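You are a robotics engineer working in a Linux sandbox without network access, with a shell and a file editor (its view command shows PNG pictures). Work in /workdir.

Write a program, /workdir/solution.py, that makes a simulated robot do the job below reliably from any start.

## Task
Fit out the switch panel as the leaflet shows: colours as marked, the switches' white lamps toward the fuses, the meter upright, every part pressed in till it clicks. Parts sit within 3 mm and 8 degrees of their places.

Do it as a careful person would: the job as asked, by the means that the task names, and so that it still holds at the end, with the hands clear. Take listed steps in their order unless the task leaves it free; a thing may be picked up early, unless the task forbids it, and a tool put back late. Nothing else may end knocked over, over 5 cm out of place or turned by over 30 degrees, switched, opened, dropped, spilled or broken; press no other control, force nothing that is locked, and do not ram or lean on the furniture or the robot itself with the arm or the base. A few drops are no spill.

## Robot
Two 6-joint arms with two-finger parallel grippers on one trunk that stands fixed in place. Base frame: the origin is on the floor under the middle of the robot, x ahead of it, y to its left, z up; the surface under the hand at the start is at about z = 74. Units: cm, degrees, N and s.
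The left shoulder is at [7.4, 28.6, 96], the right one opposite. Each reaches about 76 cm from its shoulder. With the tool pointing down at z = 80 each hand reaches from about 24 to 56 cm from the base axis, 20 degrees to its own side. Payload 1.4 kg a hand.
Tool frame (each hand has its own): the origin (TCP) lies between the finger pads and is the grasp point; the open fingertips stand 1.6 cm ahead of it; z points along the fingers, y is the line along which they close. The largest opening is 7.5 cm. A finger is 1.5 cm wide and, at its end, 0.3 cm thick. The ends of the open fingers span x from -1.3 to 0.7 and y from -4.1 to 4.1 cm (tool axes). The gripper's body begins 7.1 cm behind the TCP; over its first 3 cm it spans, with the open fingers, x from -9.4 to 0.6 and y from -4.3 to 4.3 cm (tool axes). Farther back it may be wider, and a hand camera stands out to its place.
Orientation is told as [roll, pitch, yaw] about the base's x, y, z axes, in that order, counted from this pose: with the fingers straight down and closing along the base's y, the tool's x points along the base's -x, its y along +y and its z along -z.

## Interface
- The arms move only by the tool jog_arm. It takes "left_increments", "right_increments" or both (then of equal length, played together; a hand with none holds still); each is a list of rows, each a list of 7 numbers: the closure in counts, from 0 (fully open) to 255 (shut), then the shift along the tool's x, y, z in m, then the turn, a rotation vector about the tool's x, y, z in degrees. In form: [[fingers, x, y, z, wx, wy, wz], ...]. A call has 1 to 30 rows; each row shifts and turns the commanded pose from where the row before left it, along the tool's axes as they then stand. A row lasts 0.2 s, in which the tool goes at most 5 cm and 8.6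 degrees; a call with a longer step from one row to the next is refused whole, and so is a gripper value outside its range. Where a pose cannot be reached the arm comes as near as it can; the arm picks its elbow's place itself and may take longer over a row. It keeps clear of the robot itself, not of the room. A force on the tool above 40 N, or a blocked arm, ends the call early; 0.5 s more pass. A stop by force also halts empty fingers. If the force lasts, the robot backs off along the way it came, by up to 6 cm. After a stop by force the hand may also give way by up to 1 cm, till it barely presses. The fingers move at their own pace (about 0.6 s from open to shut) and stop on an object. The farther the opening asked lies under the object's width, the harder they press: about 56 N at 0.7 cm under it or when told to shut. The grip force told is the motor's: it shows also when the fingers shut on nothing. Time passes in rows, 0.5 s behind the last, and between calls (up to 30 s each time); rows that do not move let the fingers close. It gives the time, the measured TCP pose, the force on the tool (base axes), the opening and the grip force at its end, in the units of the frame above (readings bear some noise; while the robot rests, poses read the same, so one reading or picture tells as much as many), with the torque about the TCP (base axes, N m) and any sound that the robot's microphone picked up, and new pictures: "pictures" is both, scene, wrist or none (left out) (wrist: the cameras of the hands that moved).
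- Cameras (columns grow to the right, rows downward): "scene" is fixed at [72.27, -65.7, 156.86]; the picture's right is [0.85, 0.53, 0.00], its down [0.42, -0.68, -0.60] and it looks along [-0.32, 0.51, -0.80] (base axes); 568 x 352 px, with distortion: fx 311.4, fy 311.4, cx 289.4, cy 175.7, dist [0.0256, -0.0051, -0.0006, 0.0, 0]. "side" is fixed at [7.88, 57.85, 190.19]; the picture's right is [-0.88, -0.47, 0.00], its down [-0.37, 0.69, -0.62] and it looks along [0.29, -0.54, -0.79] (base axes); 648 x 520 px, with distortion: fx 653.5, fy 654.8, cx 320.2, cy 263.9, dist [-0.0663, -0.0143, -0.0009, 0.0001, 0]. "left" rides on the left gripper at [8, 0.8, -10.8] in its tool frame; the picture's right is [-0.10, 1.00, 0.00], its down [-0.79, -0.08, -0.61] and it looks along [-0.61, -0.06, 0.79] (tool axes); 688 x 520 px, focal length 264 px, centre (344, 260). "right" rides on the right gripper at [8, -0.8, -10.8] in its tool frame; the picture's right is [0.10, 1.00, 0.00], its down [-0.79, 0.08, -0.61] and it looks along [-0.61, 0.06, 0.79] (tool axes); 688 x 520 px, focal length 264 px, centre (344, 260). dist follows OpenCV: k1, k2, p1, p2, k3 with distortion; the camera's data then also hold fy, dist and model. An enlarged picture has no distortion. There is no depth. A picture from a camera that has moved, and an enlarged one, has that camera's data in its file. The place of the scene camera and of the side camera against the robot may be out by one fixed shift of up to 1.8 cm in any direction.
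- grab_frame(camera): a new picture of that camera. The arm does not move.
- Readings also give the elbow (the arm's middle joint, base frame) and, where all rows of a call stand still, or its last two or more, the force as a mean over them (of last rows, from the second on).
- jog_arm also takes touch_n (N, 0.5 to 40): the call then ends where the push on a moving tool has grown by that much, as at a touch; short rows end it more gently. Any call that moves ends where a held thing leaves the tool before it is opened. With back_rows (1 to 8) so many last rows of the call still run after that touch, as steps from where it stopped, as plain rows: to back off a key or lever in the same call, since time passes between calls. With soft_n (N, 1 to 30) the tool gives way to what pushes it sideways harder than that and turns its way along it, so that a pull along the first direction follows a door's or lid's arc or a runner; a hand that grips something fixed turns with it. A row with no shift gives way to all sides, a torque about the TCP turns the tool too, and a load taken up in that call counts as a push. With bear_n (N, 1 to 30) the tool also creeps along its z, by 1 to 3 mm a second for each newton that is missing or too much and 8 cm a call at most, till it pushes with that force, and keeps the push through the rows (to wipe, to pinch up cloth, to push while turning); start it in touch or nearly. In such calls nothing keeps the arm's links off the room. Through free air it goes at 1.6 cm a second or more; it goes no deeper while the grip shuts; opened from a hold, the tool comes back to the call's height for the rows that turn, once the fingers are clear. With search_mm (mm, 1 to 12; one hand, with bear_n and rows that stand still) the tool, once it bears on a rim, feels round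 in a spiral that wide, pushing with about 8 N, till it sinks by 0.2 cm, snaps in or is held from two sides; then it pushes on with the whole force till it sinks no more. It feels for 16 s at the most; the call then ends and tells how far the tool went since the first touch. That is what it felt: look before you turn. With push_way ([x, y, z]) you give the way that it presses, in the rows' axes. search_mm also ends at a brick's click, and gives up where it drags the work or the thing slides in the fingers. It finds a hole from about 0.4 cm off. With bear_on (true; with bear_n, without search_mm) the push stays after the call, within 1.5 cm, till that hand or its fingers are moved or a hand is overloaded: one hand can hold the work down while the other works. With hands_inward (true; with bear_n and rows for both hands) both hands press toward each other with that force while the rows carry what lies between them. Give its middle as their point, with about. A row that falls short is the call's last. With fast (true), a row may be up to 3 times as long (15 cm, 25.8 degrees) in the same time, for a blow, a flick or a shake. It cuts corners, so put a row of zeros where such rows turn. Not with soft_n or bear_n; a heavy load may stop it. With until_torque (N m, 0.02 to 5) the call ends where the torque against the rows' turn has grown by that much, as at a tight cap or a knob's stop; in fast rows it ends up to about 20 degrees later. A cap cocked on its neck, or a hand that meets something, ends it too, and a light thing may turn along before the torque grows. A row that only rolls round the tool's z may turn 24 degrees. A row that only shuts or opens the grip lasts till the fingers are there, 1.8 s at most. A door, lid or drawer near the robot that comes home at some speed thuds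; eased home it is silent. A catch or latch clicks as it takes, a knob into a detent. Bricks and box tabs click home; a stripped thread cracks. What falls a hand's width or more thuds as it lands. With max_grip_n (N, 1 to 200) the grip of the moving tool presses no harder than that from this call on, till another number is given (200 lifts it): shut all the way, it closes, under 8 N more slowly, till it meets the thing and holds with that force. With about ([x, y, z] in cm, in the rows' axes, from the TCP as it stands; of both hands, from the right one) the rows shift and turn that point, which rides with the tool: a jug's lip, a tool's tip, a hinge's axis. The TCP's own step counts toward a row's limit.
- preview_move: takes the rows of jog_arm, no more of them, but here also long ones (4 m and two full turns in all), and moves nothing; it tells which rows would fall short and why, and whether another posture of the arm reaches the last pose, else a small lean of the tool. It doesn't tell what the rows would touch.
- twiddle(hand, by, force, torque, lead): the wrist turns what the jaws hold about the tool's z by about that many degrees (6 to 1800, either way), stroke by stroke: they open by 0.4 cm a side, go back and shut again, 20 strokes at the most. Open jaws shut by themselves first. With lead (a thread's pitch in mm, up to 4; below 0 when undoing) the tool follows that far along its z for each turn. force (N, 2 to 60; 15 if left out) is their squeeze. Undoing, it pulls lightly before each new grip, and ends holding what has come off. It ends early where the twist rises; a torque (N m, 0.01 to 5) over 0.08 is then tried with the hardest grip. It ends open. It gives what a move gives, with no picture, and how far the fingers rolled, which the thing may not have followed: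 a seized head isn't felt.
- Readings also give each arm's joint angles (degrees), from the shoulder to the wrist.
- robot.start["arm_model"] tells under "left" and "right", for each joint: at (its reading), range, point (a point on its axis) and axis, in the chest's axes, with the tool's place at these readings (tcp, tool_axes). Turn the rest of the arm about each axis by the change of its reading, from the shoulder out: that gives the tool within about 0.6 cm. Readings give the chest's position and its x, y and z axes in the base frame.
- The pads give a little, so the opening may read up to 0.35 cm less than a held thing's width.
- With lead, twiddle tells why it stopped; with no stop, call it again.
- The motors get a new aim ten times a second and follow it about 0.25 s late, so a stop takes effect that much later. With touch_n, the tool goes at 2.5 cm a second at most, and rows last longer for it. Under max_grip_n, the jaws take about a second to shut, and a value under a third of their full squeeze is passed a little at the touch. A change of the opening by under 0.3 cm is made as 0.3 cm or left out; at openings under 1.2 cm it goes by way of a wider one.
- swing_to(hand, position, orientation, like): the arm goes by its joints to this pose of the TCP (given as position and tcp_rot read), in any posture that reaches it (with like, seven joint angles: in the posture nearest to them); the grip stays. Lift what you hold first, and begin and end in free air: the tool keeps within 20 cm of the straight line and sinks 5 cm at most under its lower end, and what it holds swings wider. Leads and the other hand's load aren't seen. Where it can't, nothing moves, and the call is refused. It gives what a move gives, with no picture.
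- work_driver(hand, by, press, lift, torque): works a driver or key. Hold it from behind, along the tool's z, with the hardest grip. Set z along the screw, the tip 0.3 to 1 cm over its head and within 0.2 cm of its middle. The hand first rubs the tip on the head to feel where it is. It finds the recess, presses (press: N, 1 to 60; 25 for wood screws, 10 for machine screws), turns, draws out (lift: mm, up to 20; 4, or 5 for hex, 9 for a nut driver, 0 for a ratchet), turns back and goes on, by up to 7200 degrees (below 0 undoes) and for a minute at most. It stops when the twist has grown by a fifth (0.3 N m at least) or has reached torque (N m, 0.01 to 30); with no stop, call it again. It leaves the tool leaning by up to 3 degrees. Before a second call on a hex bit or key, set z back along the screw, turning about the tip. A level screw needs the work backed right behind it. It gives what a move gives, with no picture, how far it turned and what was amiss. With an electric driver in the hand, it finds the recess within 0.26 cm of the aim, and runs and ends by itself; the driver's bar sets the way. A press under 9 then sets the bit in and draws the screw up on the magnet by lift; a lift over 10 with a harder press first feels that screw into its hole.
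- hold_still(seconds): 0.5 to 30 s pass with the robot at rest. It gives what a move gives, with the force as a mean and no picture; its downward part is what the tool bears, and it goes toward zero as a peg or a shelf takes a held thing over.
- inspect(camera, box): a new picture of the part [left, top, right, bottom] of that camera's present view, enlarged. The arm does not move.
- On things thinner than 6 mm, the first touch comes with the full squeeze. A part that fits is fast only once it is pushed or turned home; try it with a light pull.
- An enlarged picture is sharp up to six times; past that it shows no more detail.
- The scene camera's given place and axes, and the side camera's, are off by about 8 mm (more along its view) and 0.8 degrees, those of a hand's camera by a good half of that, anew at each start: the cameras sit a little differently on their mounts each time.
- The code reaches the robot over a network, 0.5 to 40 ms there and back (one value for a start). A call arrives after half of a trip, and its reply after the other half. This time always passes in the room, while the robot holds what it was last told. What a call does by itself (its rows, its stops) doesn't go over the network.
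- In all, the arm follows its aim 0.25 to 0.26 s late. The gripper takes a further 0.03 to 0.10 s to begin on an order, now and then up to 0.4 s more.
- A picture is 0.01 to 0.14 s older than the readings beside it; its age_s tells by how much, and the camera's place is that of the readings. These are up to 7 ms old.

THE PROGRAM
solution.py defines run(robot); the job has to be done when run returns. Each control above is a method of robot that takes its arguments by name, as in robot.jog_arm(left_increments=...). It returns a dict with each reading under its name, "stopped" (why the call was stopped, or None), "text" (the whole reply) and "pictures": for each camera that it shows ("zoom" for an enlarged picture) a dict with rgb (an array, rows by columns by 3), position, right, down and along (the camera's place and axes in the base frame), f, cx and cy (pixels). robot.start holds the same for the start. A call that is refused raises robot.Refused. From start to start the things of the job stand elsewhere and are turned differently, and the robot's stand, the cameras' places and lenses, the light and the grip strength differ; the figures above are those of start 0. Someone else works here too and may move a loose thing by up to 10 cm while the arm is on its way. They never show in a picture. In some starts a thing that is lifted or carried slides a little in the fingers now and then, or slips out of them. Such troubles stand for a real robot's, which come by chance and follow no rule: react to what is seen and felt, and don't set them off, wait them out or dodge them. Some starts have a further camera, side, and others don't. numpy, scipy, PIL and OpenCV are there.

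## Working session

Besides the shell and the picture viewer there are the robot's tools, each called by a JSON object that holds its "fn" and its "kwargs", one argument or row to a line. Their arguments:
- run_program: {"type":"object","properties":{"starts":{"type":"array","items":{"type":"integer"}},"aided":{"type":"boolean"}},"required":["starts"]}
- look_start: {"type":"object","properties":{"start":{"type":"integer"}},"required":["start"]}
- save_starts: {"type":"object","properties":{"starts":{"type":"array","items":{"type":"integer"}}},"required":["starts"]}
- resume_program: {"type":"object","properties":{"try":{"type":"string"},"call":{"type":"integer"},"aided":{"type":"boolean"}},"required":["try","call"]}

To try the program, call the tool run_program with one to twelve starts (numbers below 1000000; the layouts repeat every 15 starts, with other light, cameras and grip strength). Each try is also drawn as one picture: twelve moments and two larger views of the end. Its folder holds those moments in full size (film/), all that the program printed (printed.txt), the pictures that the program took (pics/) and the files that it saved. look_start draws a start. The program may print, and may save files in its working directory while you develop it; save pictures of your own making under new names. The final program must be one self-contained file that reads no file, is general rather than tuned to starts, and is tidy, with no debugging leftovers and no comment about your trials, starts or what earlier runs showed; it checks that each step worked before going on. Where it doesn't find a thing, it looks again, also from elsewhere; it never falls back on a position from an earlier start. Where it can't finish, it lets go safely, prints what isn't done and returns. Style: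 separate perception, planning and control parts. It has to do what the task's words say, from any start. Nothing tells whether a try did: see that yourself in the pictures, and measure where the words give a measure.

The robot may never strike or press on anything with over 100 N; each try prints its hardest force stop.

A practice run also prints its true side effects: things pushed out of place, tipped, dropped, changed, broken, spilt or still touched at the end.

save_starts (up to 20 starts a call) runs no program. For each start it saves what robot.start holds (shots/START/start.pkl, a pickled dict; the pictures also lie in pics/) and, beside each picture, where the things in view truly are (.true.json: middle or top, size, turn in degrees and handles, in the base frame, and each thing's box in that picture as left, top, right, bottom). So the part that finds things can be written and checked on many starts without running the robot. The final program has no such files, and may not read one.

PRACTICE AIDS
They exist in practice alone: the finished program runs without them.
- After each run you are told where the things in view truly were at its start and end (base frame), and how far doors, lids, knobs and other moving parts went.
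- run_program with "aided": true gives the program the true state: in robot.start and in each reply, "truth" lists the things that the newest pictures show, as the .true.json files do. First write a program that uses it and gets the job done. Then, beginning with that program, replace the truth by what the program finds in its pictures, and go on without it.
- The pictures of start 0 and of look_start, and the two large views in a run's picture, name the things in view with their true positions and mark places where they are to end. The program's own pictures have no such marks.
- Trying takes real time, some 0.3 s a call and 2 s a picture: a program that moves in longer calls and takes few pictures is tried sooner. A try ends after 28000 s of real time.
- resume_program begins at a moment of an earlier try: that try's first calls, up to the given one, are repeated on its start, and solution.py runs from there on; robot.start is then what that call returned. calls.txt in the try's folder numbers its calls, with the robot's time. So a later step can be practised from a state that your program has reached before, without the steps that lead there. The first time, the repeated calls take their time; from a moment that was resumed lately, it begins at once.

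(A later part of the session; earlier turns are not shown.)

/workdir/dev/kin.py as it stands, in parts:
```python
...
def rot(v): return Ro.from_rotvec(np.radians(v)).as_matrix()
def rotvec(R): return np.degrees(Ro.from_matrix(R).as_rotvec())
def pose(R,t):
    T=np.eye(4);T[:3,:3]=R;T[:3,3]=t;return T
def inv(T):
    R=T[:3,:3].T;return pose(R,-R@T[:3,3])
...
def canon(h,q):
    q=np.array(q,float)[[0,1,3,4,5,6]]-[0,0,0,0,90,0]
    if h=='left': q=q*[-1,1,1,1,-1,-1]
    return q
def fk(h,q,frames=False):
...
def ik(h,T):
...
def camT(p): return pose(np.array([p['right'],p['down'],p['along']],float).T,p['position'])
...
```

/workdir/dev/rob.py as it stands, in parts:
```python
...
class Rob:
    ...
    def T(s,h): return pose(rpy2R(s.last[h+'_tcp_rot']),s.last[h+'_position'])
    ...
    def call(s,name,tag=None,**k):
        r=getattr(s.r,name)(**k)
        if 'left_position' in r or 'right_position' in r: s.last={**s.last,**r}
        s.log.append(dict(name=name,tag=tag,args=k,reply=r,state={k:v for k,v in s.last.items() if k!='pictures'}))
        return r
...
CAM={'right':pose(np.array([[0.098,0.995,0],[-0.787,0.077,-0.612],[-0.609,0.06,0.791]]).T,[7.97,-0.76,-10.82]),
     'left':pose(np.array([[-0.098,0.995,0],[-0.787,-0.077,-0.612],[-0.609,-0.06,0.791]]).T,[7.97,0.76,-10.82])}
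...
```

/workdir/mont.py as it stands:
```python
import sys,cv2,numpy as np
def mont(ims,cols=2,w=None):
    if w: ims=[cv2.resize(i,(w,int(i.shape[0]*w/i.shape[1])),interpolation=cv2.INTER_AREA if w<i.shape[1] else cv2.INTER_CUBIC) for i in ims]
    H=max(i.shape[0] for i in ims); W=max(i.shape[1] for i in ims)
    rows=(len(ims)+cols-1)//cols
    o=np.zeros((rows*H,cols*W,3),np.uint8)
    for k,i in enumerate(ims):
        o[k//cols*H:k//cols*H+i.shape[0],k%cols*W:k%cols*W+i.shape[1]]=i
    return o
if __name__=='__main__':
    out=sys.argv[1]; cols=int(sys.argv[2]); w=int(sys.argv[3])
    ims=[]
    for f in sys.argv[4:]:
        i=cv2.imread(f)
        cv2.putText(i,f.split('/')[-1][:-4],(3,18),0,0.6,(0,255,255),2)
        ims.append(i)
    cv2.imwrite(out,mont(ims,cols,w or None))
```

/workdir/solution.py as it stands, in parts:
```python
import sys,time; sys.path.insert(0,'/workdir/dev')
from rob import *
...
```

{"fn": "run_program", "kwargs": {
  "starts": [0],
  "aided": true
}}

```text
start 0: the program ran to its end; ended at 128 s after 98 calls; force stops 0; side effects: none; picture: runs/005_start0/film.png
truly, at the start (base frame, cm): yellow panel switch middle [40.3, 19.5, 75.2], turned -166.0 degrees; orange panel fuse middle [60.8, -14.7, 74.2], turned 112.0 degrees; blue panel switch middle [34.3, -2.0, 75.2], turned 66.0 degrees; red panel fuse middle [66.6, -45.4, 74.2], turned 127.0 degrees; green panel switch middle [49.9, 25.4, 75.2], turned 95.0 degrees; blue panel fuse middle [47.5, -31.6, 74.2], turned 180.0 degrees; red panel switch middle [63.3, 0.7, 75.2], turned -47.0 degrees; yellow panel fuse middle [29.2, -27.2, 74.2], turned -131.0 degrees; volt meter middle [36.2, -38.8, 75.4], turned 109.0 degrees; round power outlet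 middle [46.8, -46.1, 75.5], turned -113.0 degrees; master key middle [53.5, -32.0, 74.9], turned -1.0 degrees; fuse cover middle [65.6, 18.2, 75.2], turned -97.0 degrees; switch panel middle [48.5, -10.0, 76.4], turned -90.0 degrees; fuse block middle [57.5, -36.2, 74.8], turned -90.0 degrees
truly, at the end (base frame, cm): yellow panel switch middle [40.3, 19.5, 75.2], turned -166.0 degrees; orange panel fuse middle [60.8, -14.7, 74.2], turned 112.0 degrees; blue panel switch middle [34.3, -2.0, 75.2], turned 66.0 degrees; red panel fuse middle [66.6, -45.4, 74.2], turned 127.0 degrees; green panel switch middle [49.9, 25.4, 75.2], turned 95.0 degrees; blue panel fuse middle [47.5, -31.6, 74.2], turned 180.0 degrees; red panel switch middle [63.3, 0.7, 75.2], turned -47.0 degrees; yellow panel fuse middle [29.2, -27.2, 74.2], turned -131.0 degrees; volt meter middle [36.2, -38.8, 75.4], turned 109.0 degrees; round power outlet middle [46.8, -46.1, 75.5], turned -113.0 degrees; master key middle [53.5, -32.0, 74.9], turned -1.0 degrees; fuse cover middle [65.6, 18.2, 75.2], turned -97.0 degrees; switch panel middle [48.5, -10.0, 76.4], turned -90.0 degrees; fuse block middle [57.5, -36.2, 74.8], turned -90.0 degrees
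1] err [ 0.25 -0.56  0.75] [-0.04 -1.39 -0.27] dq [-0.42 -0.22 -0.87 -0.36 -0.19 -0.23] F [2.4, -3.0, 1.3] None
left goto [39.57  5.26 92.86] err [0.27 0.13 0.54] [ 0.41 -2.28  1.33] dq [-0.06 -1.78  1.3  -1.82 -0.87  0.53] F [-7.1, 2.1, -1.6] None
left goto [39.95  8.17 96.53] err [-0.16 -0.21  0.27] [0.43 1.28 0.33] dq [ 0.07  0.4  -0.86  1.    1.2   0.54] F [-5.5, 1.8, -3.4] None
left goto [50.49  6.23 90.65] err [ 0.29  0.67 -1.34] [ 1.11  2.05 -1.66] dq [ 0.45  2.01 -1.04  0.94 -1.34 -0.65] F [3.2, -1.8, 0.7] None
left goto [32.12  9.91 97.49] err [0.34 0.05 0.56] [ 1.33 -0.71  1.87] dq [ 0.46 -0.41 -0.32 -0.74  0.59  1.61] F [4.2, -1.6, 1.7] None
left goto [39.59 -3.88 98.72] err [-0.47 -0.08  0.16] [ 1.28  0.59 -1.27] dq [ 0.11 -1.18  1.58 -0.56  1.44 -1.09] F [-2.4, 2.8, -0.8] None
left goto [38.5   9.62 94.43] err [ 0.08  0.29 -0.51] [-1.69 -1.22 -0.05] dq [ 0.02  1.2  -1.62  1.99 -1.73  1.13] F [6.0, -0.8, -0.2] None
left goto [ 41.26 -10.7   98.55] err [ 0.19 -0.04  1.13] [ 1.37 -0.46 -0.53] dq [ 0.34 -0.48 -1.03  0.27  0.66 -0.59] F [6.3, -4.5, 2.3] None
left goto [40.34  0.37 98.58] err [-0.11 -0.06 -0.94] [-1.45 -0.83  0.75] dq [-0.5   1.08 -0.23  0.29 -1.16  0.7 ] F [6.4, -4.1, 2.3] None
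left goto [50.14  7.03 90.31] err [-0.06  0.12 -0.02] [ 0.16 -0.07 -1.17] dq [ 0.2  -0.08 -0.14  0.44  0.34 -0.9 ] F [3.1, -2.2, -0.5] None
left goto [ 37.35 -10.32  98.5 ] err [ 0.04  0.21 -0.68] [-0.22 -0.26  0.45] dq [ 0.19  0.23  1.06 -0.99 -0.11  0.52] F [0.2, 1.4, -1.7] None
left goto [41.28  6.42 91.08] err [-0.03 -0.27  1.27] [-1.65 -1.65  0.23] dq [-0.43 -2.66  1.23 -1.29 -0.55 -1.26] F [-4.5, 0.6, -0.9] None
left goto [48.63  6.21 96.35] err [ 2.16 -0.68  0.32] [ 0.03 -4.98  4.24] dq [-0.13  1.07 -2.71 -4.25 -0.37  0.89] F [-8.6, 1.7, -3.3] None
left goto [43.39  9.73 88.72] err [-2.16  0.86 -0.53] [ 4.34 -0.78 -4.14] dq [ 0.29  0.16  2.29  3.29  0.56 -0.55] F [5.1, -0.5, -0.6] None
left goto [57.65  7.7  90.68] err [-0.97 -0.47  0.91] [ 1.25 -0.02 -0.07] dq [-0.8  -1.   -0.38  2.42 -0.16  0.11] F [0.9, -0.2, 0.5] None
left goto [47.89  3.47 97.03] err [ 0.22  0.11 -0.65] [ 1.21 -0.42 -0.58] dq [ 0.77  0.92 -0.46  0.29  1.51  0.01] F [6.1, -4.1, 2.2] None
left goto [ 38.73 -13.79  97.98] err [0.01 0.15 0.67] [ 0.75 -0.73  0.21] dq [ 0.02 -1.33  1.08 -0.82 -0.28  0.31] F [-5.2, 7.1, -3.5] None
left goto [38.84  5.06 91.56] err [-0.18 -0.04 -0.73] [-0.94  1.3  -1.53] dq [-0.62  0.85 -0.06  0.07 -1.53 -1.4 ] F [5.4, -1.9, -0.4] None
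88.75227808952332
```

```bash
cd /workdir; python3 mont.py v/a.png 5 330 $(ls runs/005_start0/pics/*zoom.png | head -25); head -25 runs/005_start0/printed.txt | cut -c1-150
```

```text
right goto [40.57  3.54 88.85] err [-0.43 -0.47  0.16] [ 0.6   0.73 -0.56] dq [-0.15 -0.73  0.62  1.   -0.41 -0.3 ] F [-3.1, -5.3, -1.8] None
right goto [ 45.42 -23.37  93.98] err [ 0.11  0.43 -1.11] [ 0.26 -0.03  0.18] dq [ 0.54  0.15  2.38 -3.03 -0.04  0.91] F [5.2, 0.2, -0.3] None
right goto [ 32.88 -20.53  94.8 ] err [ 0.24 -0.1   0.55] [-0.06 -0.33  0.11] dq [-0.82 -0.12 -1.24  1.15 -0.7  -0.61] F [2.8, 1.2, 2.1] None
right goto [39.21 -5.99 92.92] err [ 0.09 -0.27  0.59] [ 0.16 -1.77  0.21] dq [-0.15 -1.99  1.79 -1.44  0.75 -0.05] F [-2.1, -0.8, -0.3] None
right goto [ 36.18 -10.32  91.03] err [-0.3   0.31 -0.54] [0.07 1.94 0.22] dq [ 0.81  1.76 -1.26  1.34  0.45  0.92] F [5.8, 3.9, 1.6] None
right goto [ 34.03 -22.47  96.01] err [ 0.   -0.13 -0.03] [-0.11 -0.29  0.27] dq [-0.65 -0.1   0.07 -0.01 -0.65 -0.29] F [1.4, 1.9, 0.9] None
right goto [ 52.04 -23.64  99.13] err [-0.61  0.24  0.15] [-0.35 -1.17 -0.16] dq [-0.08 -1.52  1.65 -0.39 -1.19 -0.15] F [-6.3, -0.7, -2.9] None
right goto [ 45.07 -24.91  98.94] err [ 0.41 -0.    0.14] [-0.99 -0.87 -1.08] dq [ 0.27 -0.19 -0.49 -0.94  0.68  0.25] F [-4.5, 1.8, -1.2] None
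right goto [ 41.61 -22.79  91.31] err [-0.02 -0.26  0.17] [-0.15 -0.17  1.68] dq [-0.55  0.05 -0.32  0.56 -0.23  1.03] F [-2.7, -0.6, 2.3] None
right goto [38.2  -2.46 92.44] err [-0.18  0.05 -0.31] [ 0.09  1.1  -0.42] dq [-0.22  0.27  0.35 -0.26 -1.12 -0.66] F [4.2, 2.0, 0.9] None
right goto [32.41 -2.49 89.15] err [0.08 0.24 0.43] [-0.84 -0.65  1.95] dq [ 0.13 -1.1   0.43 -0.67  0.17  1.37] F [-1.0, -3.7, -0.7] None
right goto [ 39.92 -26.57  99.11] err [0.48 0.28 0.1 ] [-1.15  1.58 -0.66] dq [ 1.3   2.1  -2.87  1.92  1.6   0.05] F [0.1, 0.6, -0.4] None
right goto [ 47.66 -24.49  94.8 ] err [ 0.18 -0.22 -0.17] [0.21 0.37 0.17] dq [-0.22  0.43 -0.05 -0.4   0.3  -0.02] F [1.0, -0.4, 1.3] None
right goto [ 48.12 -16.14  97.51] err [-0.31  0.39  0.71] [-0.19 -0.88 -2.02] dq [ 0.53 -2.18  1.78 -1.33  0.08 -0.5 ] F [-0.2, 0.2, 0.2] None
right goto [ 48.12 -19.34  92.21] err [-0.06 -0.08 -0.75] [-1.69 -0.67  1.9 ] dq [-0.52  1.5  -1.1   1.36 -1.16  0.97] F [6.2, 1.2, 0.5] None
right goto [ 46.8  -24.97  98.67] err [-0.34 -0.04  0.76] [ 1.76  0.53 -1.86] dq [ 0.43 -2.8   2.46 -1.59  1.11 -0.71] F [-6.1, 0.6, -3.0] None
right goto [ 46.71 -20.91  96.21] err [0.02 0.25 0.48] [-0.07 -0.04  0.26] dq [ 0.26 -0.04 -0.94  0.72 -0.08  0.62] F [-4.3, 1.2, -0.6] None
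right goto [39.67 -9.18 93.52] err [ 0.46  0.01 -0.33] [-1.09  0.98  0.4 ] dq [-0.85  0.66 -0.23 -0.73 -1.38 -0.5 ] F [4.1, 2.0, 0.4] None
right goto [ 34.77 -27.57  90.99] err [-0.32 -0.12  0.2 ] [1.1  1.37 0.4 ] dq [ 0.38  0.36 -0.92  1.91  1.22  0.61] F [4.3, 1.0, 0.7] None
right goto [ 33.46 -24.48  97.03] err [-0.08 -0.24  0.04] [ 0.08 -0.32  0.41] dq [-0.67 -0.41  0.26  0.06 -0.28 -0.11] F [3.1, -0.5, 1.2] None
right goto [ 35.05 -17.25  89.38] err [-0.01  0.09  0.42] [ 0.68 -0.65 -0.46] dq [ 0.47 -1.16  0.25 -0.17  0.66  0.37] F [2.0, -1.0, 1.3] None
right goto [ 42.63 -16.45  94.46] err [-0.04  0.17 -0.17] [-0.62 -0.29 -1.19] dq [ 0.08 -0.29  0.92 -0.93 -0.63 -1.08] F [-8.5, -2.9, -2.5] None
right goto [ 40.44 -23.89  99.8 ] err [-0.04  0.48 -0.44] [-0.33  1.9   0.19] dq [ 0.77  1.85 -1.34  1.29  0.13  0.66] F [6.6, 1.6, 3.0] None
right goto [36.74 -4.31 98.04] err [ 0.23 -0.4  -0.21] [ 0.02 -0.39 -0.68] dq [-0.63  0.08  0.34 -0.5   0.04 -1.13] F [1.1, -0.5, -1.3] None
left goto [45.6   4.69 95.67] err [-0.03 -0.19  1.36] [-0.86 -0.89 -0.72] dq [-0.28 -1.13 -1.09  0.85 -0.28 -1.24] F [-1.6, 1.5, 1.2] None
```

View /workdir/v/a.png

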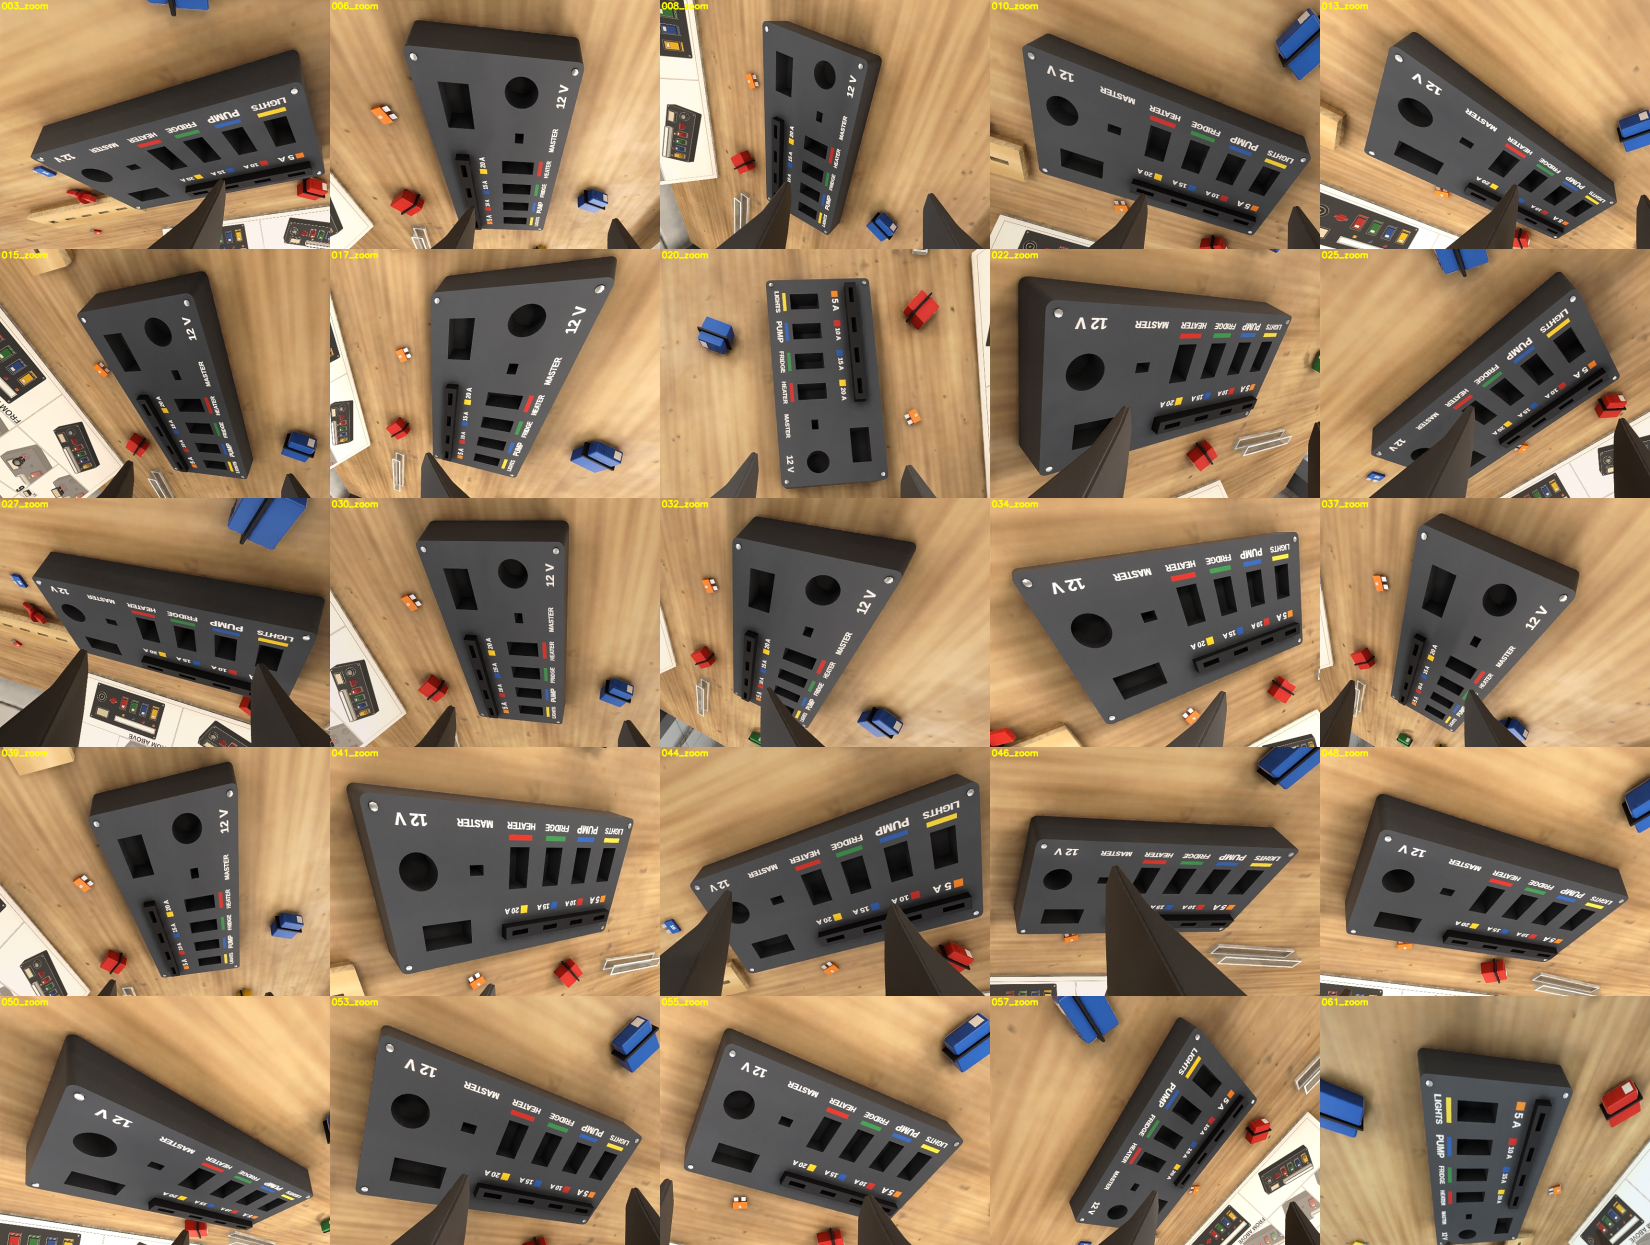

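```bash
cd /workdir; cat > dev/p1.py <<'E'
import sys; sys.path.insert(0,'/workdir/dev')
from rob import *
import cv2
from scipy.optimize import least_squares
log=pickle.load(open('/workdir/runs/005_start0/log.pkl','rb'))
Z=[l for l in log if l['name']=='inspect']
TP=pose(rot([0,0,-90]),[48.5,-10,78])
# colour marks, rough
def blobs(rgb):
    hsv=cv2.cvtColor(rgb,cv2.COLOR_RGB2HSV)
    g=rgb.max(2)
    dark=cv2.morphologyEx((g<110).astype(np.uint8),cv2.MORPH_OPEN,np.ones((2,2)))
    n,lab,st,ce=cv2.connectedComponentsWithStats(dark);k=1+np.argmax(st[1:,4])
    m=(lab==k).astype(np.uint8)
    n,lab,st,ce=cv2.connectedComponentsWithStats(1-m)
    return [(ce[i],st[i,4],np.median(hsv[lab==i],0)) for i in range(1,n) if 8<st[i,4]<2500]
p=Z[7]['reply']['pictures']['zoom']
K=lambda p:np.array([[p['f'],0,p['cx']-.5],[0,p['f'],p['cy']-.5],[0,0,1]])
B=blobs(p['rgb'])
sc=[]
for g in [(772-660,285-249),(865-660,283-249),(884-660,474-249),(786-660,481-249)]:
    g=np.array(g)*688/330;sc.append(min(B,key=lambda b:np.linalg.norm(b[0]-g))[0])
X=np.array([[-12.7,-6,0],[-12.7,6,0],[12.7,6,0],[12.7,-6,0]],float)
_,rv,tv=cv2.solvePnP(X,np.array(sc),K(p),None,flags=cv2.SOLVEPNP_IPPE)
print(cv2.projectPoints(X,rv,tv,K(p),None)[0][:,0]-sc)
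C=pose(cv2.Rodrigues(rv)[0],tv.ravel())
print((TP@inv(C)),camT(p))
def rect(p,C,s=50,z=0,W=28.,H=15.):
    A=np.array([[1/s,0,-W/2+.5/s],[0,-1/s,H/2-.5/s],[0,0,1]])
    M=K(p)@np.c_[C[:3,0],C[:3,1],C[:3,3]+z*C[:3,2]]@A
    return cv2.warpPerspective(p['rgb'],M,(int(W*s),int(H*s)),flags=cv2.INTER_CUBIC|cv2.WARP_INVERSE_MAP)
im=rect(p,C)[:,:,::-1].copy()
for x in range(-14,15): cv2.line(im,(700+50*x,0),(700+50*x,12),(0,255,0)); cv2.putText(im,str(x),(690+50*x,26),0,.45,(0,255,0))
for y in range(-7,8): cv2.line(im,(0,375-50*y),(12,375-50*y),(0,255,0)); cv2.putText(im,str(y),(14,380-50*y),0,.45,(0,255,0))
cv2.imwrite('/workdir/v/a.png',im)
pickle.dump(C,open('/workdir/dev/C7.pkl','wb'))
E
python3 dev/p1.py
```

```text
[[ 0.81  0.14]
 [-0.77 -0.13]
 [ 0.81  0.1 ]
 [-0.85 -0.11]]
[[  0.99  -0.08   0.07  44.57]
 [ -0.09  -0.99   0.08 -26.15]
 [  0.07  -0.08  -0.99 111.32]
 [  0.     0.     0.     1.  ]] [[  0.99  -0.06   0.09  44.2 ]
 [ -0.07  -1.     0.03 -25.71]
 [  0.09  -0.04  -1.   112.45]
 [  0.     0.     0.     1.  ]]
```

View /workdir/v/a.png

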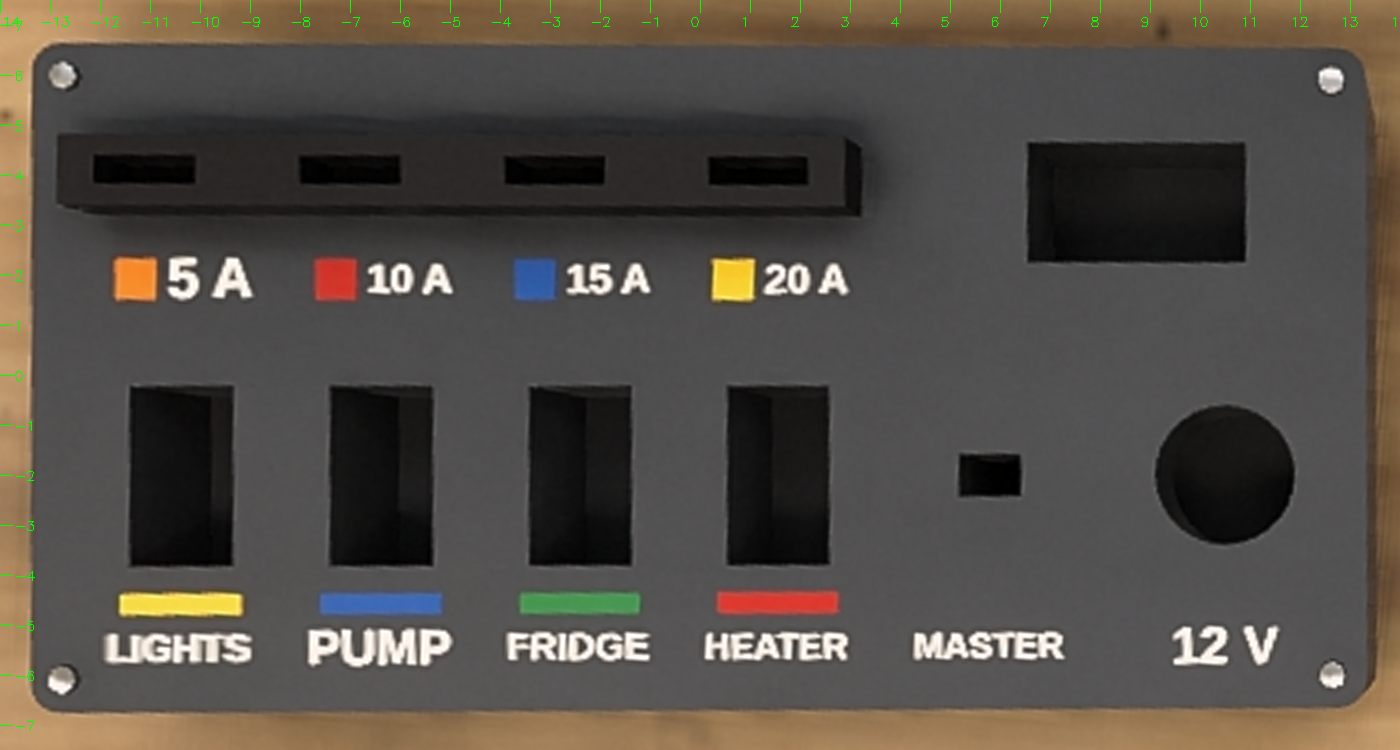

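```bash
cd /workdir; cat > dev/p2.py <<'E'
import sys; sys.path.insert(0,'/workdir/dev')
from rob import *
import cv2
from scipy.optimize import least_squares
from scipy.ndimage import map_coordinates,gaussian_filter1d
TP=pose(rot([0,0,-90]),[48.5,-10,78])
K=lambda p:np.array([[p['f'],0,p['cx']-.5],[0,p['f'],p['cy']-.5],[0,0,1]])
def pr(p,C,X):
    Y=X@C[:3,:3].T+C[:3,3];return Y[:,:2]/Y[:,2:]*p['f']+[p['cx']-.5,p['cy']-.5]
P0=dict(sx=-10.4,pitch=4.,sy=-2.,sw=2.06,sl=3.6,by=-4.6,bw=2.4,bh=.4,qx=-11.3,qy=1.9,qw=.8,kx=5.8,ky=-2.,kw=1.25,kh=.85,ox=10.5,oy=-2.,od=2.8,mx=8.75,my=3.45,mw=4.35,mh=2.4,
   fx=-10.4,fy=4.,fw=2.,fh=.6,fz=.75,bx=-10.4,H=4.,dz=0.,W=27.,L=13.6)
def rect(x,y,w,h,z,n=6):
    o=[];t=(np.arange(n)+1)/(n+1)-.5
    for s in(-1,1):
        o+=[[x+a*w,y+s*h/2,z,0,s,0] for a in t]+[[x+s*w/2,y+a*h,z,s,0,0] for a in t]
    return o
def model(P):
    P=type('o',(),P);o=[];sg=[]
    def add(l,s): o.extend(l);sg.extend([s]*len(l))
    for i in range(4):
        add(rect(P.sx+i*P.pitch,P.sy,P.sw,P.sl,0),1)
        add(rect(P.bx+i*P.pitch,P.by,P.bw,P.bh,P.dz,4),-1)
        add(rect(P.qx+i*P.pitch,P.qy,P.qw,P.qw,P.dz,3),-1)
        add(rect(P.fx+i*P.pitch,P.fy,P.fw,P.fh,P.fz,3),2)
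    add(rect(P.kx,P.ky,P.kw,P.kh,0),1);add(rect(P.mx,P.my,P.mw,P.mh,0,10),1)
    add([[P.ox+P.od/2*np.cos(a),P.oy+P.od/2*np.sin(a),0,np.cos(a),np.sin(a),0] for a in np.arange(0,6.28,.2)],1)
    return np.array(o,float),np.array(sg)
def outline(P,c):
    o=[]
    for ax,half,other in((0,P['W']/2,P['L']/2),(1,P['L']/2,P['W']/2)):
        for s in(-1,1):
            for t in np.linspace(-.8,.8,10):
                x=np.zeros(6);x[ax]=s*half;x[1-ax]=t*other;x[3+ax]=s
                x[2]=-P['H'] if s*c[ax]>half else 0
                o.append(x)
    return np.array(o)
def full(P,c):
    M,sg=model(P);O=outline(P,c);return np.r_[M,O],np.r_[sg,[3]*len(O)]
def search(p,C,M,sg,R):
    g=cv2.GaussianBlur(p['rgb'].max(2).astype(np.float32),(0,0),.7)
    u=pr(p,C,M[:,:3]);t=pr(p,C,M[:,:3]+.01*np.cross(M[:,3:],[0,0,1]))-u
    n=t[:,::-1]*[1,-1];n/=np.linalg.norm(n,axis=1,keepdims=True)
    n*=np.sign(((pr(p,C,M[:,:3]+.01*M[:,3:])-u)*n).sum(1))[:,None]
    s=np.arange(-R,R+.01,.5);xy=u[:,None]+s[None,:,None]*n[:,None]
    v=map_coordinates(g,[xy[...,1],xy[...,0]],order=1,mode='nearest')
    d=gaussian_filter1d(v,1.2,axis=1,order=1)*np.sign(sg)[:,None]
    k=np.clip(d.argmax(1),1,len(s)-2);i=np.arange(len(u))
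    a,b,c=d[i,k-1],d[i,k],d[i,k+1]
    off=s[k]+.25*(a-c)/np.minimum(a-2*b+c,-1e-6)
    good=(b>np.where(sg==2,1.5,3))&(b>=a)&(b>=c)&(u>3).all(1)&(u<[684,516]).all(1)
    return u+off[:,None]*n,n,good
def upd(C,x): return C@pose(rot(x[:3]),x[3:])
def init(p):
    hsv=cv2.cvtColor(p['rgb'],cv2.COLOR_RGB2HSV);C=inv(camT(p))@TP
    X=np.array([[-10.4+4*i,-4.6,0] for i in range(4)]+[[-11.3+4*i,1.9,0] for i in range(4)])
    hs=[24,110,65,1,13,1,110,24];u=pr(p,C,X);cand=[]
    for h in hs:
        m=(np.abs((hsv[...,0].astype(int)-h+90)%180-90)<(12 if h>40 else 5))&(hsv[...,1]>(90 if h>40 else 165))&(hsv[...,2]>90)
        n,lab,st,ce=cv2.connectedComponentsWithStats(m.astype(np.uint8));cand.append(ce[1:][st[1:,4]>12])
    best=None
    for i in range(8):
        for c in cand[i]:
            sh=c-u[i];d=[np.linalg.norm(cand[j]-u[j]-sh,axis=1).min() if len(cand[j]) else 99 for j in range(8)]
            sc=np.minimum(d,25).sum()
            if best is None or sc<best[0]: best=(sc,sh,np.array(d))
    j=[j for j in range(8) if best[2][j]<25]
    m=np.array([cand[k][np.linalg.norm(cand[k]-u[k]-best[1],axis=1).argmin()] for k in j])
    x=least_squares(lambda x:np.r_[(pr(p,upd(C,x),X[j])-m).ravel(),x*.3],np.zeros(6),loss='soft_l1').x
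    return upd(C,x)
def fit(p,C,P):
    for R in(8,5,3,3):
        c=inv(C)[:3,3];M,sg=full(P,c);e,n,g=search(p,C,M,sg,R);g&=sg!=2
        f=lambda x:((pr(p,upd(C,x),M[g,:3])-e[g])*n[g]).sum(1)
        r=least_squares(f,np.zeros(6),loss='cauchy',f_scale=R/6);C=upd(C,r.x)
    return C,np.median(np.abs(r.fun)),g.mean()
if __name__=='__main__':
    log=pickle.load(open('/workdir/runs/005_start0/log.pkl','rb'))
    Z=[l for l in log if l['name']=='inspect'];ps=[l['reply']['pictures']['zoom'] for l in Z]
    P=dict(P0);Cs=[init(p) for p in ps]
    keys=[k for k in P if k not in('W','sx','sy')]
    for it in range(3):
        out=[fit(p,C,P) for p,C in zip(ps,Cs)];Cs=[o[0] for o in out];print(np.array([o[1] for o in out]))
        A=np.zeros((len(keys),)*2);b=np.zeros(len(keys))
        for p,(C,err,_) in zip(ps,out):
            if err>.5: continue
            c=inv(C)[:3,3];M,sg=full(P,c);e,n,g=search(p,C,M,sg,3)
            f=lambda C,M:((pr(p,C,M[g,:3])-e[g])*n[g]).sum(1)
            r=f(C,M);w=1/(1+(r/.5)**2)
            Jc=np.array([(f(upd(C,1e-4*v),M)-r)/1e-4 for v in np.eye(6)]).T
            Jp=np.array([(f(C,full({**P,k:P[k]+1e-4},c)[0])-r)/1e-4 for k in keys]).T
            Jp=Jp-Jc@np.linalg.solve(Jc.T@(w[:,None]*Jc),Jc.T@(w[:,None]*Jp))
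            A+=Jp.T@(w[:,None]*Jp);b+=Jp.T@(w*r)
        d=-np.linalg.solve(A,b)
        for k,x in zip(keys,d): P[k]+=x
        print({k:round(float(v),3) for k,v in P.items()})
    out=[fit(p,C,P) for p,C in zip(ps,Cs)]
    pickle.dump((P,[(l['tag'][0],l['tag'][1],{k:v for k,v in l['state'].items() if k!='truth'},camT(p),TP@inv(o[0]),o[1]) for l,p,o in zip(Z,ps,out)]),open('/workdir/dev/cal0.pkl','wb'))
E
python3 dev/p2.py
```

```text
[0.4  0.27 0.31 0.4  0.34 0.31 0.29 0.26 0.37 0.39 0.4  0.31 0.27 0.31 0.26 0.31 0.34 0.41 0.36 0.37 0.36 0.35 0.37 0.38 0.36 0.37 0.42 0.37 0.41 0.38 0.32
 0.46 0.46 0.34 0.34 0.43 0.42 0.38 0.37 0.4  0.38 0.38 0.43 0.43 0.32 0.32 0.37 0.38]
{'sx': -10.4, 'pitch': 3.989, 'sy': -2.0, 'sw': 2.042, 'sl': 3.626, 'by': -4.588, 'bw': 2.428, 'bh': 0.432, 'qx': -11.305, 'qy': 1.971, 'qw': 0.836, 'kx': 5.842, 'ky': -1.998, 'kw': 1.242, 'kh': 0.843, 'ox': 10.613, 'oy': -1.997, 'od': 2.817, 'mx': 8.816, 'my': 3.557, 'mw': 4.421, 'mh': 2.432, 'fx': -10.402, 'fy': 3.979, 'fw': 1.945, 'fh': 0.549, 'fz': 0.922, 'bx': -10.398, 'H': 3.805, 'dz': 0.02, 'W': 27.0, 'L': 13.535}
[0.08 0.11 0.1  0.1  0.08 0.1  0.12 0.09 0.1  0.1  0.1  0.1  0.09 0.11 0.12 0.09 0.14 0.11 0.11 0.1  0.11 0.1  0.09 0.08 0.11 0.12 0.1  0.09 0.12 0.09 0.12
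 0.1  0.09 0.14 0.12 0.09 0.11 0.1  0.1  0.14 0.1  0.1  0.09 0.15 0.13 0.11 0.1  0.12]
{'sx': -10.4, 'pitch': 3.987, 'sy': -2.0, 'sw': 2.04, 'sl': 3.63, 'by': -4.589, 'bw': 2.429, 'bh': 0.432, 'qx': -11.303, 'qy': 1.982, 'qw': 0.84, 'kx': 5.845, 'ky': -1.997, 'kw': 1.243, 'kh': 0.842, 'ox': 10.624, 'oy': -1.997, 'od': 2.824, 'mx': 8.826, 'my': 3.574, 'mw': 4.431, 'mh': 2.436, 'fx': -10.405, 'fy': 3.977, 'fw': 1.936, 'fh': 0.541, 'fz': 0.946, 'bx': -10.399, 'H': 3.722, 'dz': 0.02, 'W': 27.0, 'L': 13.523}
[0.08 0.11 0.09 0.11 0.08 0.1  0.11 0.08 0.11 0.09 0.09 0.09 0.09 0.11 0.1  0.09 0.12 0.11 0.11 0.09 0.1  0.09 0.09 0.07 0.12 0.12 0.09 0.07 0.1  0.09 0.14
 0.1  0.07 0.13 0.11 0.07 0.09 0.08 0.07 0.12 0.09 0.1  0.09 0.14 0.13 0.11 0.09 0.12]
{'sx': -10.4, 'pitch': 3.987, 'sy': -2.0, 'sw': 2.039, 'sl': 3.633, 'by': -4.59, 'bw': 2.429, 'bh': 0.433, 'qx': -11.303, 'qy': 1.985, 'qw': 0.841, 'kx': 5.844, 'ky': -1.997, 'kw': 1.243, 'kh': 0.842, 'ox': 10.625, 'oy': -1.997, 'od': 2.826, 'mx': 8.828, 'my': 3.581, 'mw': 4.434, 'mh': 2.438, 'fx': -10.405, 'fy': 3.979, 'fw': 1.935, 'fh': 0.54, 'fz': 0.949, 'bx': -10.399, 'H': 3.629, 'dz': 0.021, 'W': 27.0, 'L': 13.534}
```

```bash
cd /workdir; cat > dev/p3.py <<'E'
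import sys; sys.path.insert(0,'/workdir/dev')
from rob import *
from scipy.optimize import least_squares
P,D=pickle.load(open('/workdir/dev/cal0.pkl','rb'))
AX=[2,1,1,1,2,0];SG=[1,1,1,1,-1,1]
def grav(h,q):
    F=fk(h,q,True)
    ms=[(1,[0,0,13],1.47),(2,[12,0,5.4],.98),(3,[6,0,2.5],.47),(4,[3.5,0,0],.4),(6,[-3.5,0,-9],.75)]
    tau=np.zeros(6)
    for j in range(6):
        a=F[j][:3,AX[j]]*SG[j];o=F[j][:3,3]
        for l,c,m in ms:
            if l>=j: tau[j]+=a@np.cross((F[l][:3,:3]@c+F[l][:3,3]-o)/100,[0,0,-9.81*m])
    return tau
if __name__=='__main__':
  for h in('right','left'):
    d=[x for x in D if x[0]==h]
    Q=[];E=[]
    for _,qc,s,Cr,Ct,err in d:
        Ct=Ct.copy();Ct[:3,3]=(Ct[:3,3]-[48.5,-10,78])*1.0033+[48.5,-10,77.8]
        q=ik(h,Cr@inv(CAM[h]));q=canon(h,s[h+'_joint angles'])
        qt=ik(h,Ct@inv(Cr)@fk(h,q))
        e=inv(Cr)@Ct
        Q.append((q,Cr,Ct,grav(h,q),qc))
        if h=='right': print(q.round(0),'dq',qt-q,'tau',grav(h,q)[1:],'%.1f'%np.linalg.norm(rotvec(e[:3,:3])))
    for name,nf in(('offs',0),('offs+grav',1),('+sign',2),('+lag',3)):
        def f(x):
            o=[]
            for q,Cr,Ct,tau,qc in Q:
                dq=x[:6].copy()
                if nf>=1: dq+=x[18:24]*tau
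                if nf>=2: dq+=x[24:30]*np.tanh(tau/.05)
                if nf>=3: dq+=x[30:36]*(qc-q)
                M=pose(rot(x[12:15]),x[15:18])@fk(h,q+dq)@inv(fk(h,q))@Cr@pose(rot(x[6:9]),x[9:12])
                e=inv(M)@Ct;o+=[*(rotvec(e[:3,:3])*.3),*e[:3,3]]
            return np.r_[o,x*.01]
        r=least_squares(f,np.zeros(36));e=r.fun[:-36].reshape(-1,6)
        print(h,name,'rms rot',e[:,:3].std(0)/.3,'pos',e[:,3:].std(0));print(r.x.reshape(-1,6)[:3+nf])
E
python3 dev/p3.py
```

```text
[48. 35. 80. 47. 25. 65.] dq [-1.54  0.12  1.4  -0.8  -1.4  -0.15] tau [10.75  5.81  0.62 -0.23 -0.01] 1.8
[  6.  30.  78.  73. -25. -86.] dq [ 0.25  1.9  -1.49  0.49 -0.36  1.59] tau [ 9.68  5.36  0.1   0.24 -0.  ] 2.0
[ 33. -19. 133.  38.  10. -69.] dq [-1.16  2.09 -0.36 -0.77 -0.95  0.38] tau [ 3.37  6.13  0.92 -0.16  0.03] 1.7
[36. 31. 74. 65.  7. 19.] dq [-1.5   0.88  0.14  0.14 -0.94  0.08] tau [10.07  5.62  0.36 -0.06  0.  ] 2.1
[ 33.  16. 103.  45.  -2.  -5.] dq [-1.1   1.81 -0.83  0.62 -0.75  0.21] tau [ 8.05  5.67  0.54  0.02 -0.  ] 2.1
[ 16. -19. 129.  38. -10. -53.] dq [-0.51  2.26 -0.71 -0.28 -0.68  0.79] tau [3.47 6.26 1.01 0.06 0.02] 1.9
[  9.  11.  97.  33. -10. -62.] dq [-0.18  2.07 -2.03  1.27 -0.68  1.17] tau [8.14 6.44 1.19 0.05 0.03] 2.1
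[-13.  26.  85.  72. -40.  83.] dq [-0.03 -0.05  1.69 -1.22 -1.32  1.21] tau [ 9.06  5.26  0.02  0.5  -0.  ] 2.0
[ -5.  34.  84.  69. -44. -23.] dq [-0.35  1.98 -1.44  0.52 -0.7   0.97] tau [ 9.85  5.   -0.14  0.46 -0.04] 2.2
[ 39.  16. 102.  39.  10.  76.] dq [-1.46  0.56  1.2  -0.74 -1.57  0.  ] tau [ 8.29  5.94  0.8  -0.05 -0.02] 2.0
[56. 35. 80. 70. 35. 65.] dq [-1.68 -0.65  2.16 -1.67 -0.85 -0.22] tau [10.04  5.13 -0.07 -0.35  0.02] 1.8
[  3.   5.  97.  64. -20. -78.] dq [ 0.12  1.61 -0.67 -0.04 -0.39  1.5 ] tau [6.52 5.77 0.53 0.18 0.01] 2.0
[  5.   3. 120.  16. -20. -72.] dq [-0.27  2.21 -1.94  1.06 -0.37  1.22] tau [6.7  6.27 1.25 0.14 0.04] 2.2
[  4.  42.  57.  75. -40.  15.] dq [-0.33  1.55 -0.61  0.61 -1.    0.47] tau [11.18  5.44  0.23  0.46 -0.04] 2.2
[ 14.  12. 113.  24. -16. -82.] dq [-0.26  2.17 -1.94  1.03 -0.41  1.37] tau [7.8  6.01 1.03 0.11 0.03] 2.3
[  2.  29.  64.  81. -26. -71.] dq [ 0.12  1.76 -1.53  0.61 -0.43  1.36] tau [ 9.6   5.39  0.27  0.24 -0.  ] 1.9
[ -1.  37.  66.  72. -39.  -3.] dq [-0.2   1.85 -1.37  0.96 -0.86  0.5 ] tau [10.61  5.44  0.2   0.43 -0.04] 2.0
[27. 37. 66. 78.  2. 52.] dq [-1.26  0.15  1.42 -0.62 -0.99  0.24] tau [10.49  5.27  0.02  0.03  0.  ] 2.0
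[  1.   6. 113.  52.  -7.  -1.] dq [-1.02  1.94 -0.57 -0.01 -1.03  0.27] tau [ 6.34  5.46  0.33  0.08 -0.01] 2.1
[  2. -18. 125.  41. -17. -11.] dq [-1.21  2.16 -0.38 -0.27 -1.19  0.46] tau [ 3.6   6.22  0.96  0.17 -0.01] 2.3
[ 12.  -5. 135.  17. -27. -20.] dq [-1.02  2.68 -1.42  0.36 -0.94  0.43] tau [ 5.    5.81  0.99  0.25 -0.01] 2.2
[ 13.  37.  66.  77. -20.  -9.] dq [-0.91  1.37 -0.54  0.13 -0.76  0.47] tau [10.48  5.3   0.05  0.23 -0.02] 1.9
[  9.  19.  78.  74.  -7. -10.] dq [-0.86  1.48 -0.33  0.24 -1.1   0.41] tau [ 8.36  5.51  0.31  0.07 -0.01] 2.2
[ 38.  -2. 115.  31.  13.  86.] dq [-1.57  0.45  1.51 -1.13 -1.84 -0.18] tau [ 6.09  6.35  1.13 -0.07 -0.04] 1.7
right offs rms rot [0.16 0.16 0.2 ] pos [0.06 0.06 0.06]
[[-0.27 -0.03  0.14  0.89 -0.92  0.49]
 [ 0.32 -0.32  0.66 -0.26 -0.1   0.45]
 [-0.2  -0.15 -0.01  0.6  -0.51 -0.36]]
right offs+grav rms rot [0.14 0.15 0.12] pos [0.05 0.04 0.06]
[[-0.3  -0.36  0.5   1.02 -0.95  0.97]
 [ 0.35 -0.08  0.27 -0.36 -0.17  0.5 ]
 [-0.17 -0.23  0.04  0.75 -0.47 -0.44]
 [-0.    0.03 -0.1   0.51  0.04  3.61]]
right +sign rms rot [0.14 0.15 0.12] pos [0.05 0.04 0.05]
[[-0.28 -0.19  0.26  0.93 -0.95  0.92]
 [ 0.36 -0.11  0.31 -0.35 -0.17  0.5 ]
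 [-0.19 -0.18  0.02  0.68 -0.5  -0.42]
 [-0.    0.03 -0.1   0.46  0.15 -0.56]
 [-0.   -0.19  0.26  0.05 -0.06  0.25]]
right +lag rms rot [0.12 0.12 0.1 ] pos [0.04 0.03 0.05]
[[-0.45 -0.05  0.3   1.   -0.97  0.89]
 [ 0.36 -0.1   0.32 -0.36 -0.18  0.5 ]
 [-0.04 -0.55  0.17  1.23 -0.24 -0.42]
 [ 0.    0.03 -0.12  0.48  0.36  0.33]
 [ 0.   -0.05  0.3   0.05  0.02  0.13]
 [-0.16 -0.04 -0.04 -0.04 -0.09 -0.08]]
left offs rms rot [0.85 0.37 0.47] pos [0.17 0.31 0.11]
[[ 0.33  1.13 -1.29  4.7  -0.7   2.25]
 [-0.07  0.94 -1.15 -0.28 -0.22 -0.05]
 [ 0.52 -0.32 -0.3   1.38  0.59 -0.86]]
left offs+grav rms rot [0.8  0.34 0.43] pos [0.16 0.31 0.1 ]
[[ 0.6  -0.87  0.43  5.11 -0.5   3.3 ]
 [ 0.    1.65 -2.02 -0.56 -0.19 -0.05]
 [ 0.43 -0.77 -0.56  2.32  0.35 -1.43]
 [-0.    0.15 -0.27  0.47  0.3  -0.31]]
left +sign rms rot [0.8  0.34 0.43] pos [0.16 0.31 0.1 ]
[[ 0.6  -0.43  0.2   5.07 -0.51  3.27]
 [-0.    1.63 -1.99 -0.55 -0.19 -0.04]
 [ 0.42 -0.77 -0.57  2.31  0.34 -1.42]
 [ 0.    0.15 -0.26  0.45  0.2   6.25]
 [ 0.   -0.43  0.2   0.05  0.04 -0.41]]
left +lag rms rot [0.54 0.29 0.3 ] pos [0.19 0.28 0.13]
[[ 0.76 -0.07  0.16  5.33 -0.25  2.35]
 [-0.02  1.14 -1.35 -0.37 -0.26  0.01]
 [ 0.44 -1.27 -0.73  3.03  0.51 -1.21]
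 [ 0.    0.14 -0.22  0.37  0.3   3.12]
 [ 0.   -0.07  0.16 -0.56  0.01 -0.11]
 [-0.21 -0.07  0.26  0.24 -0.03 -0.05]]
```

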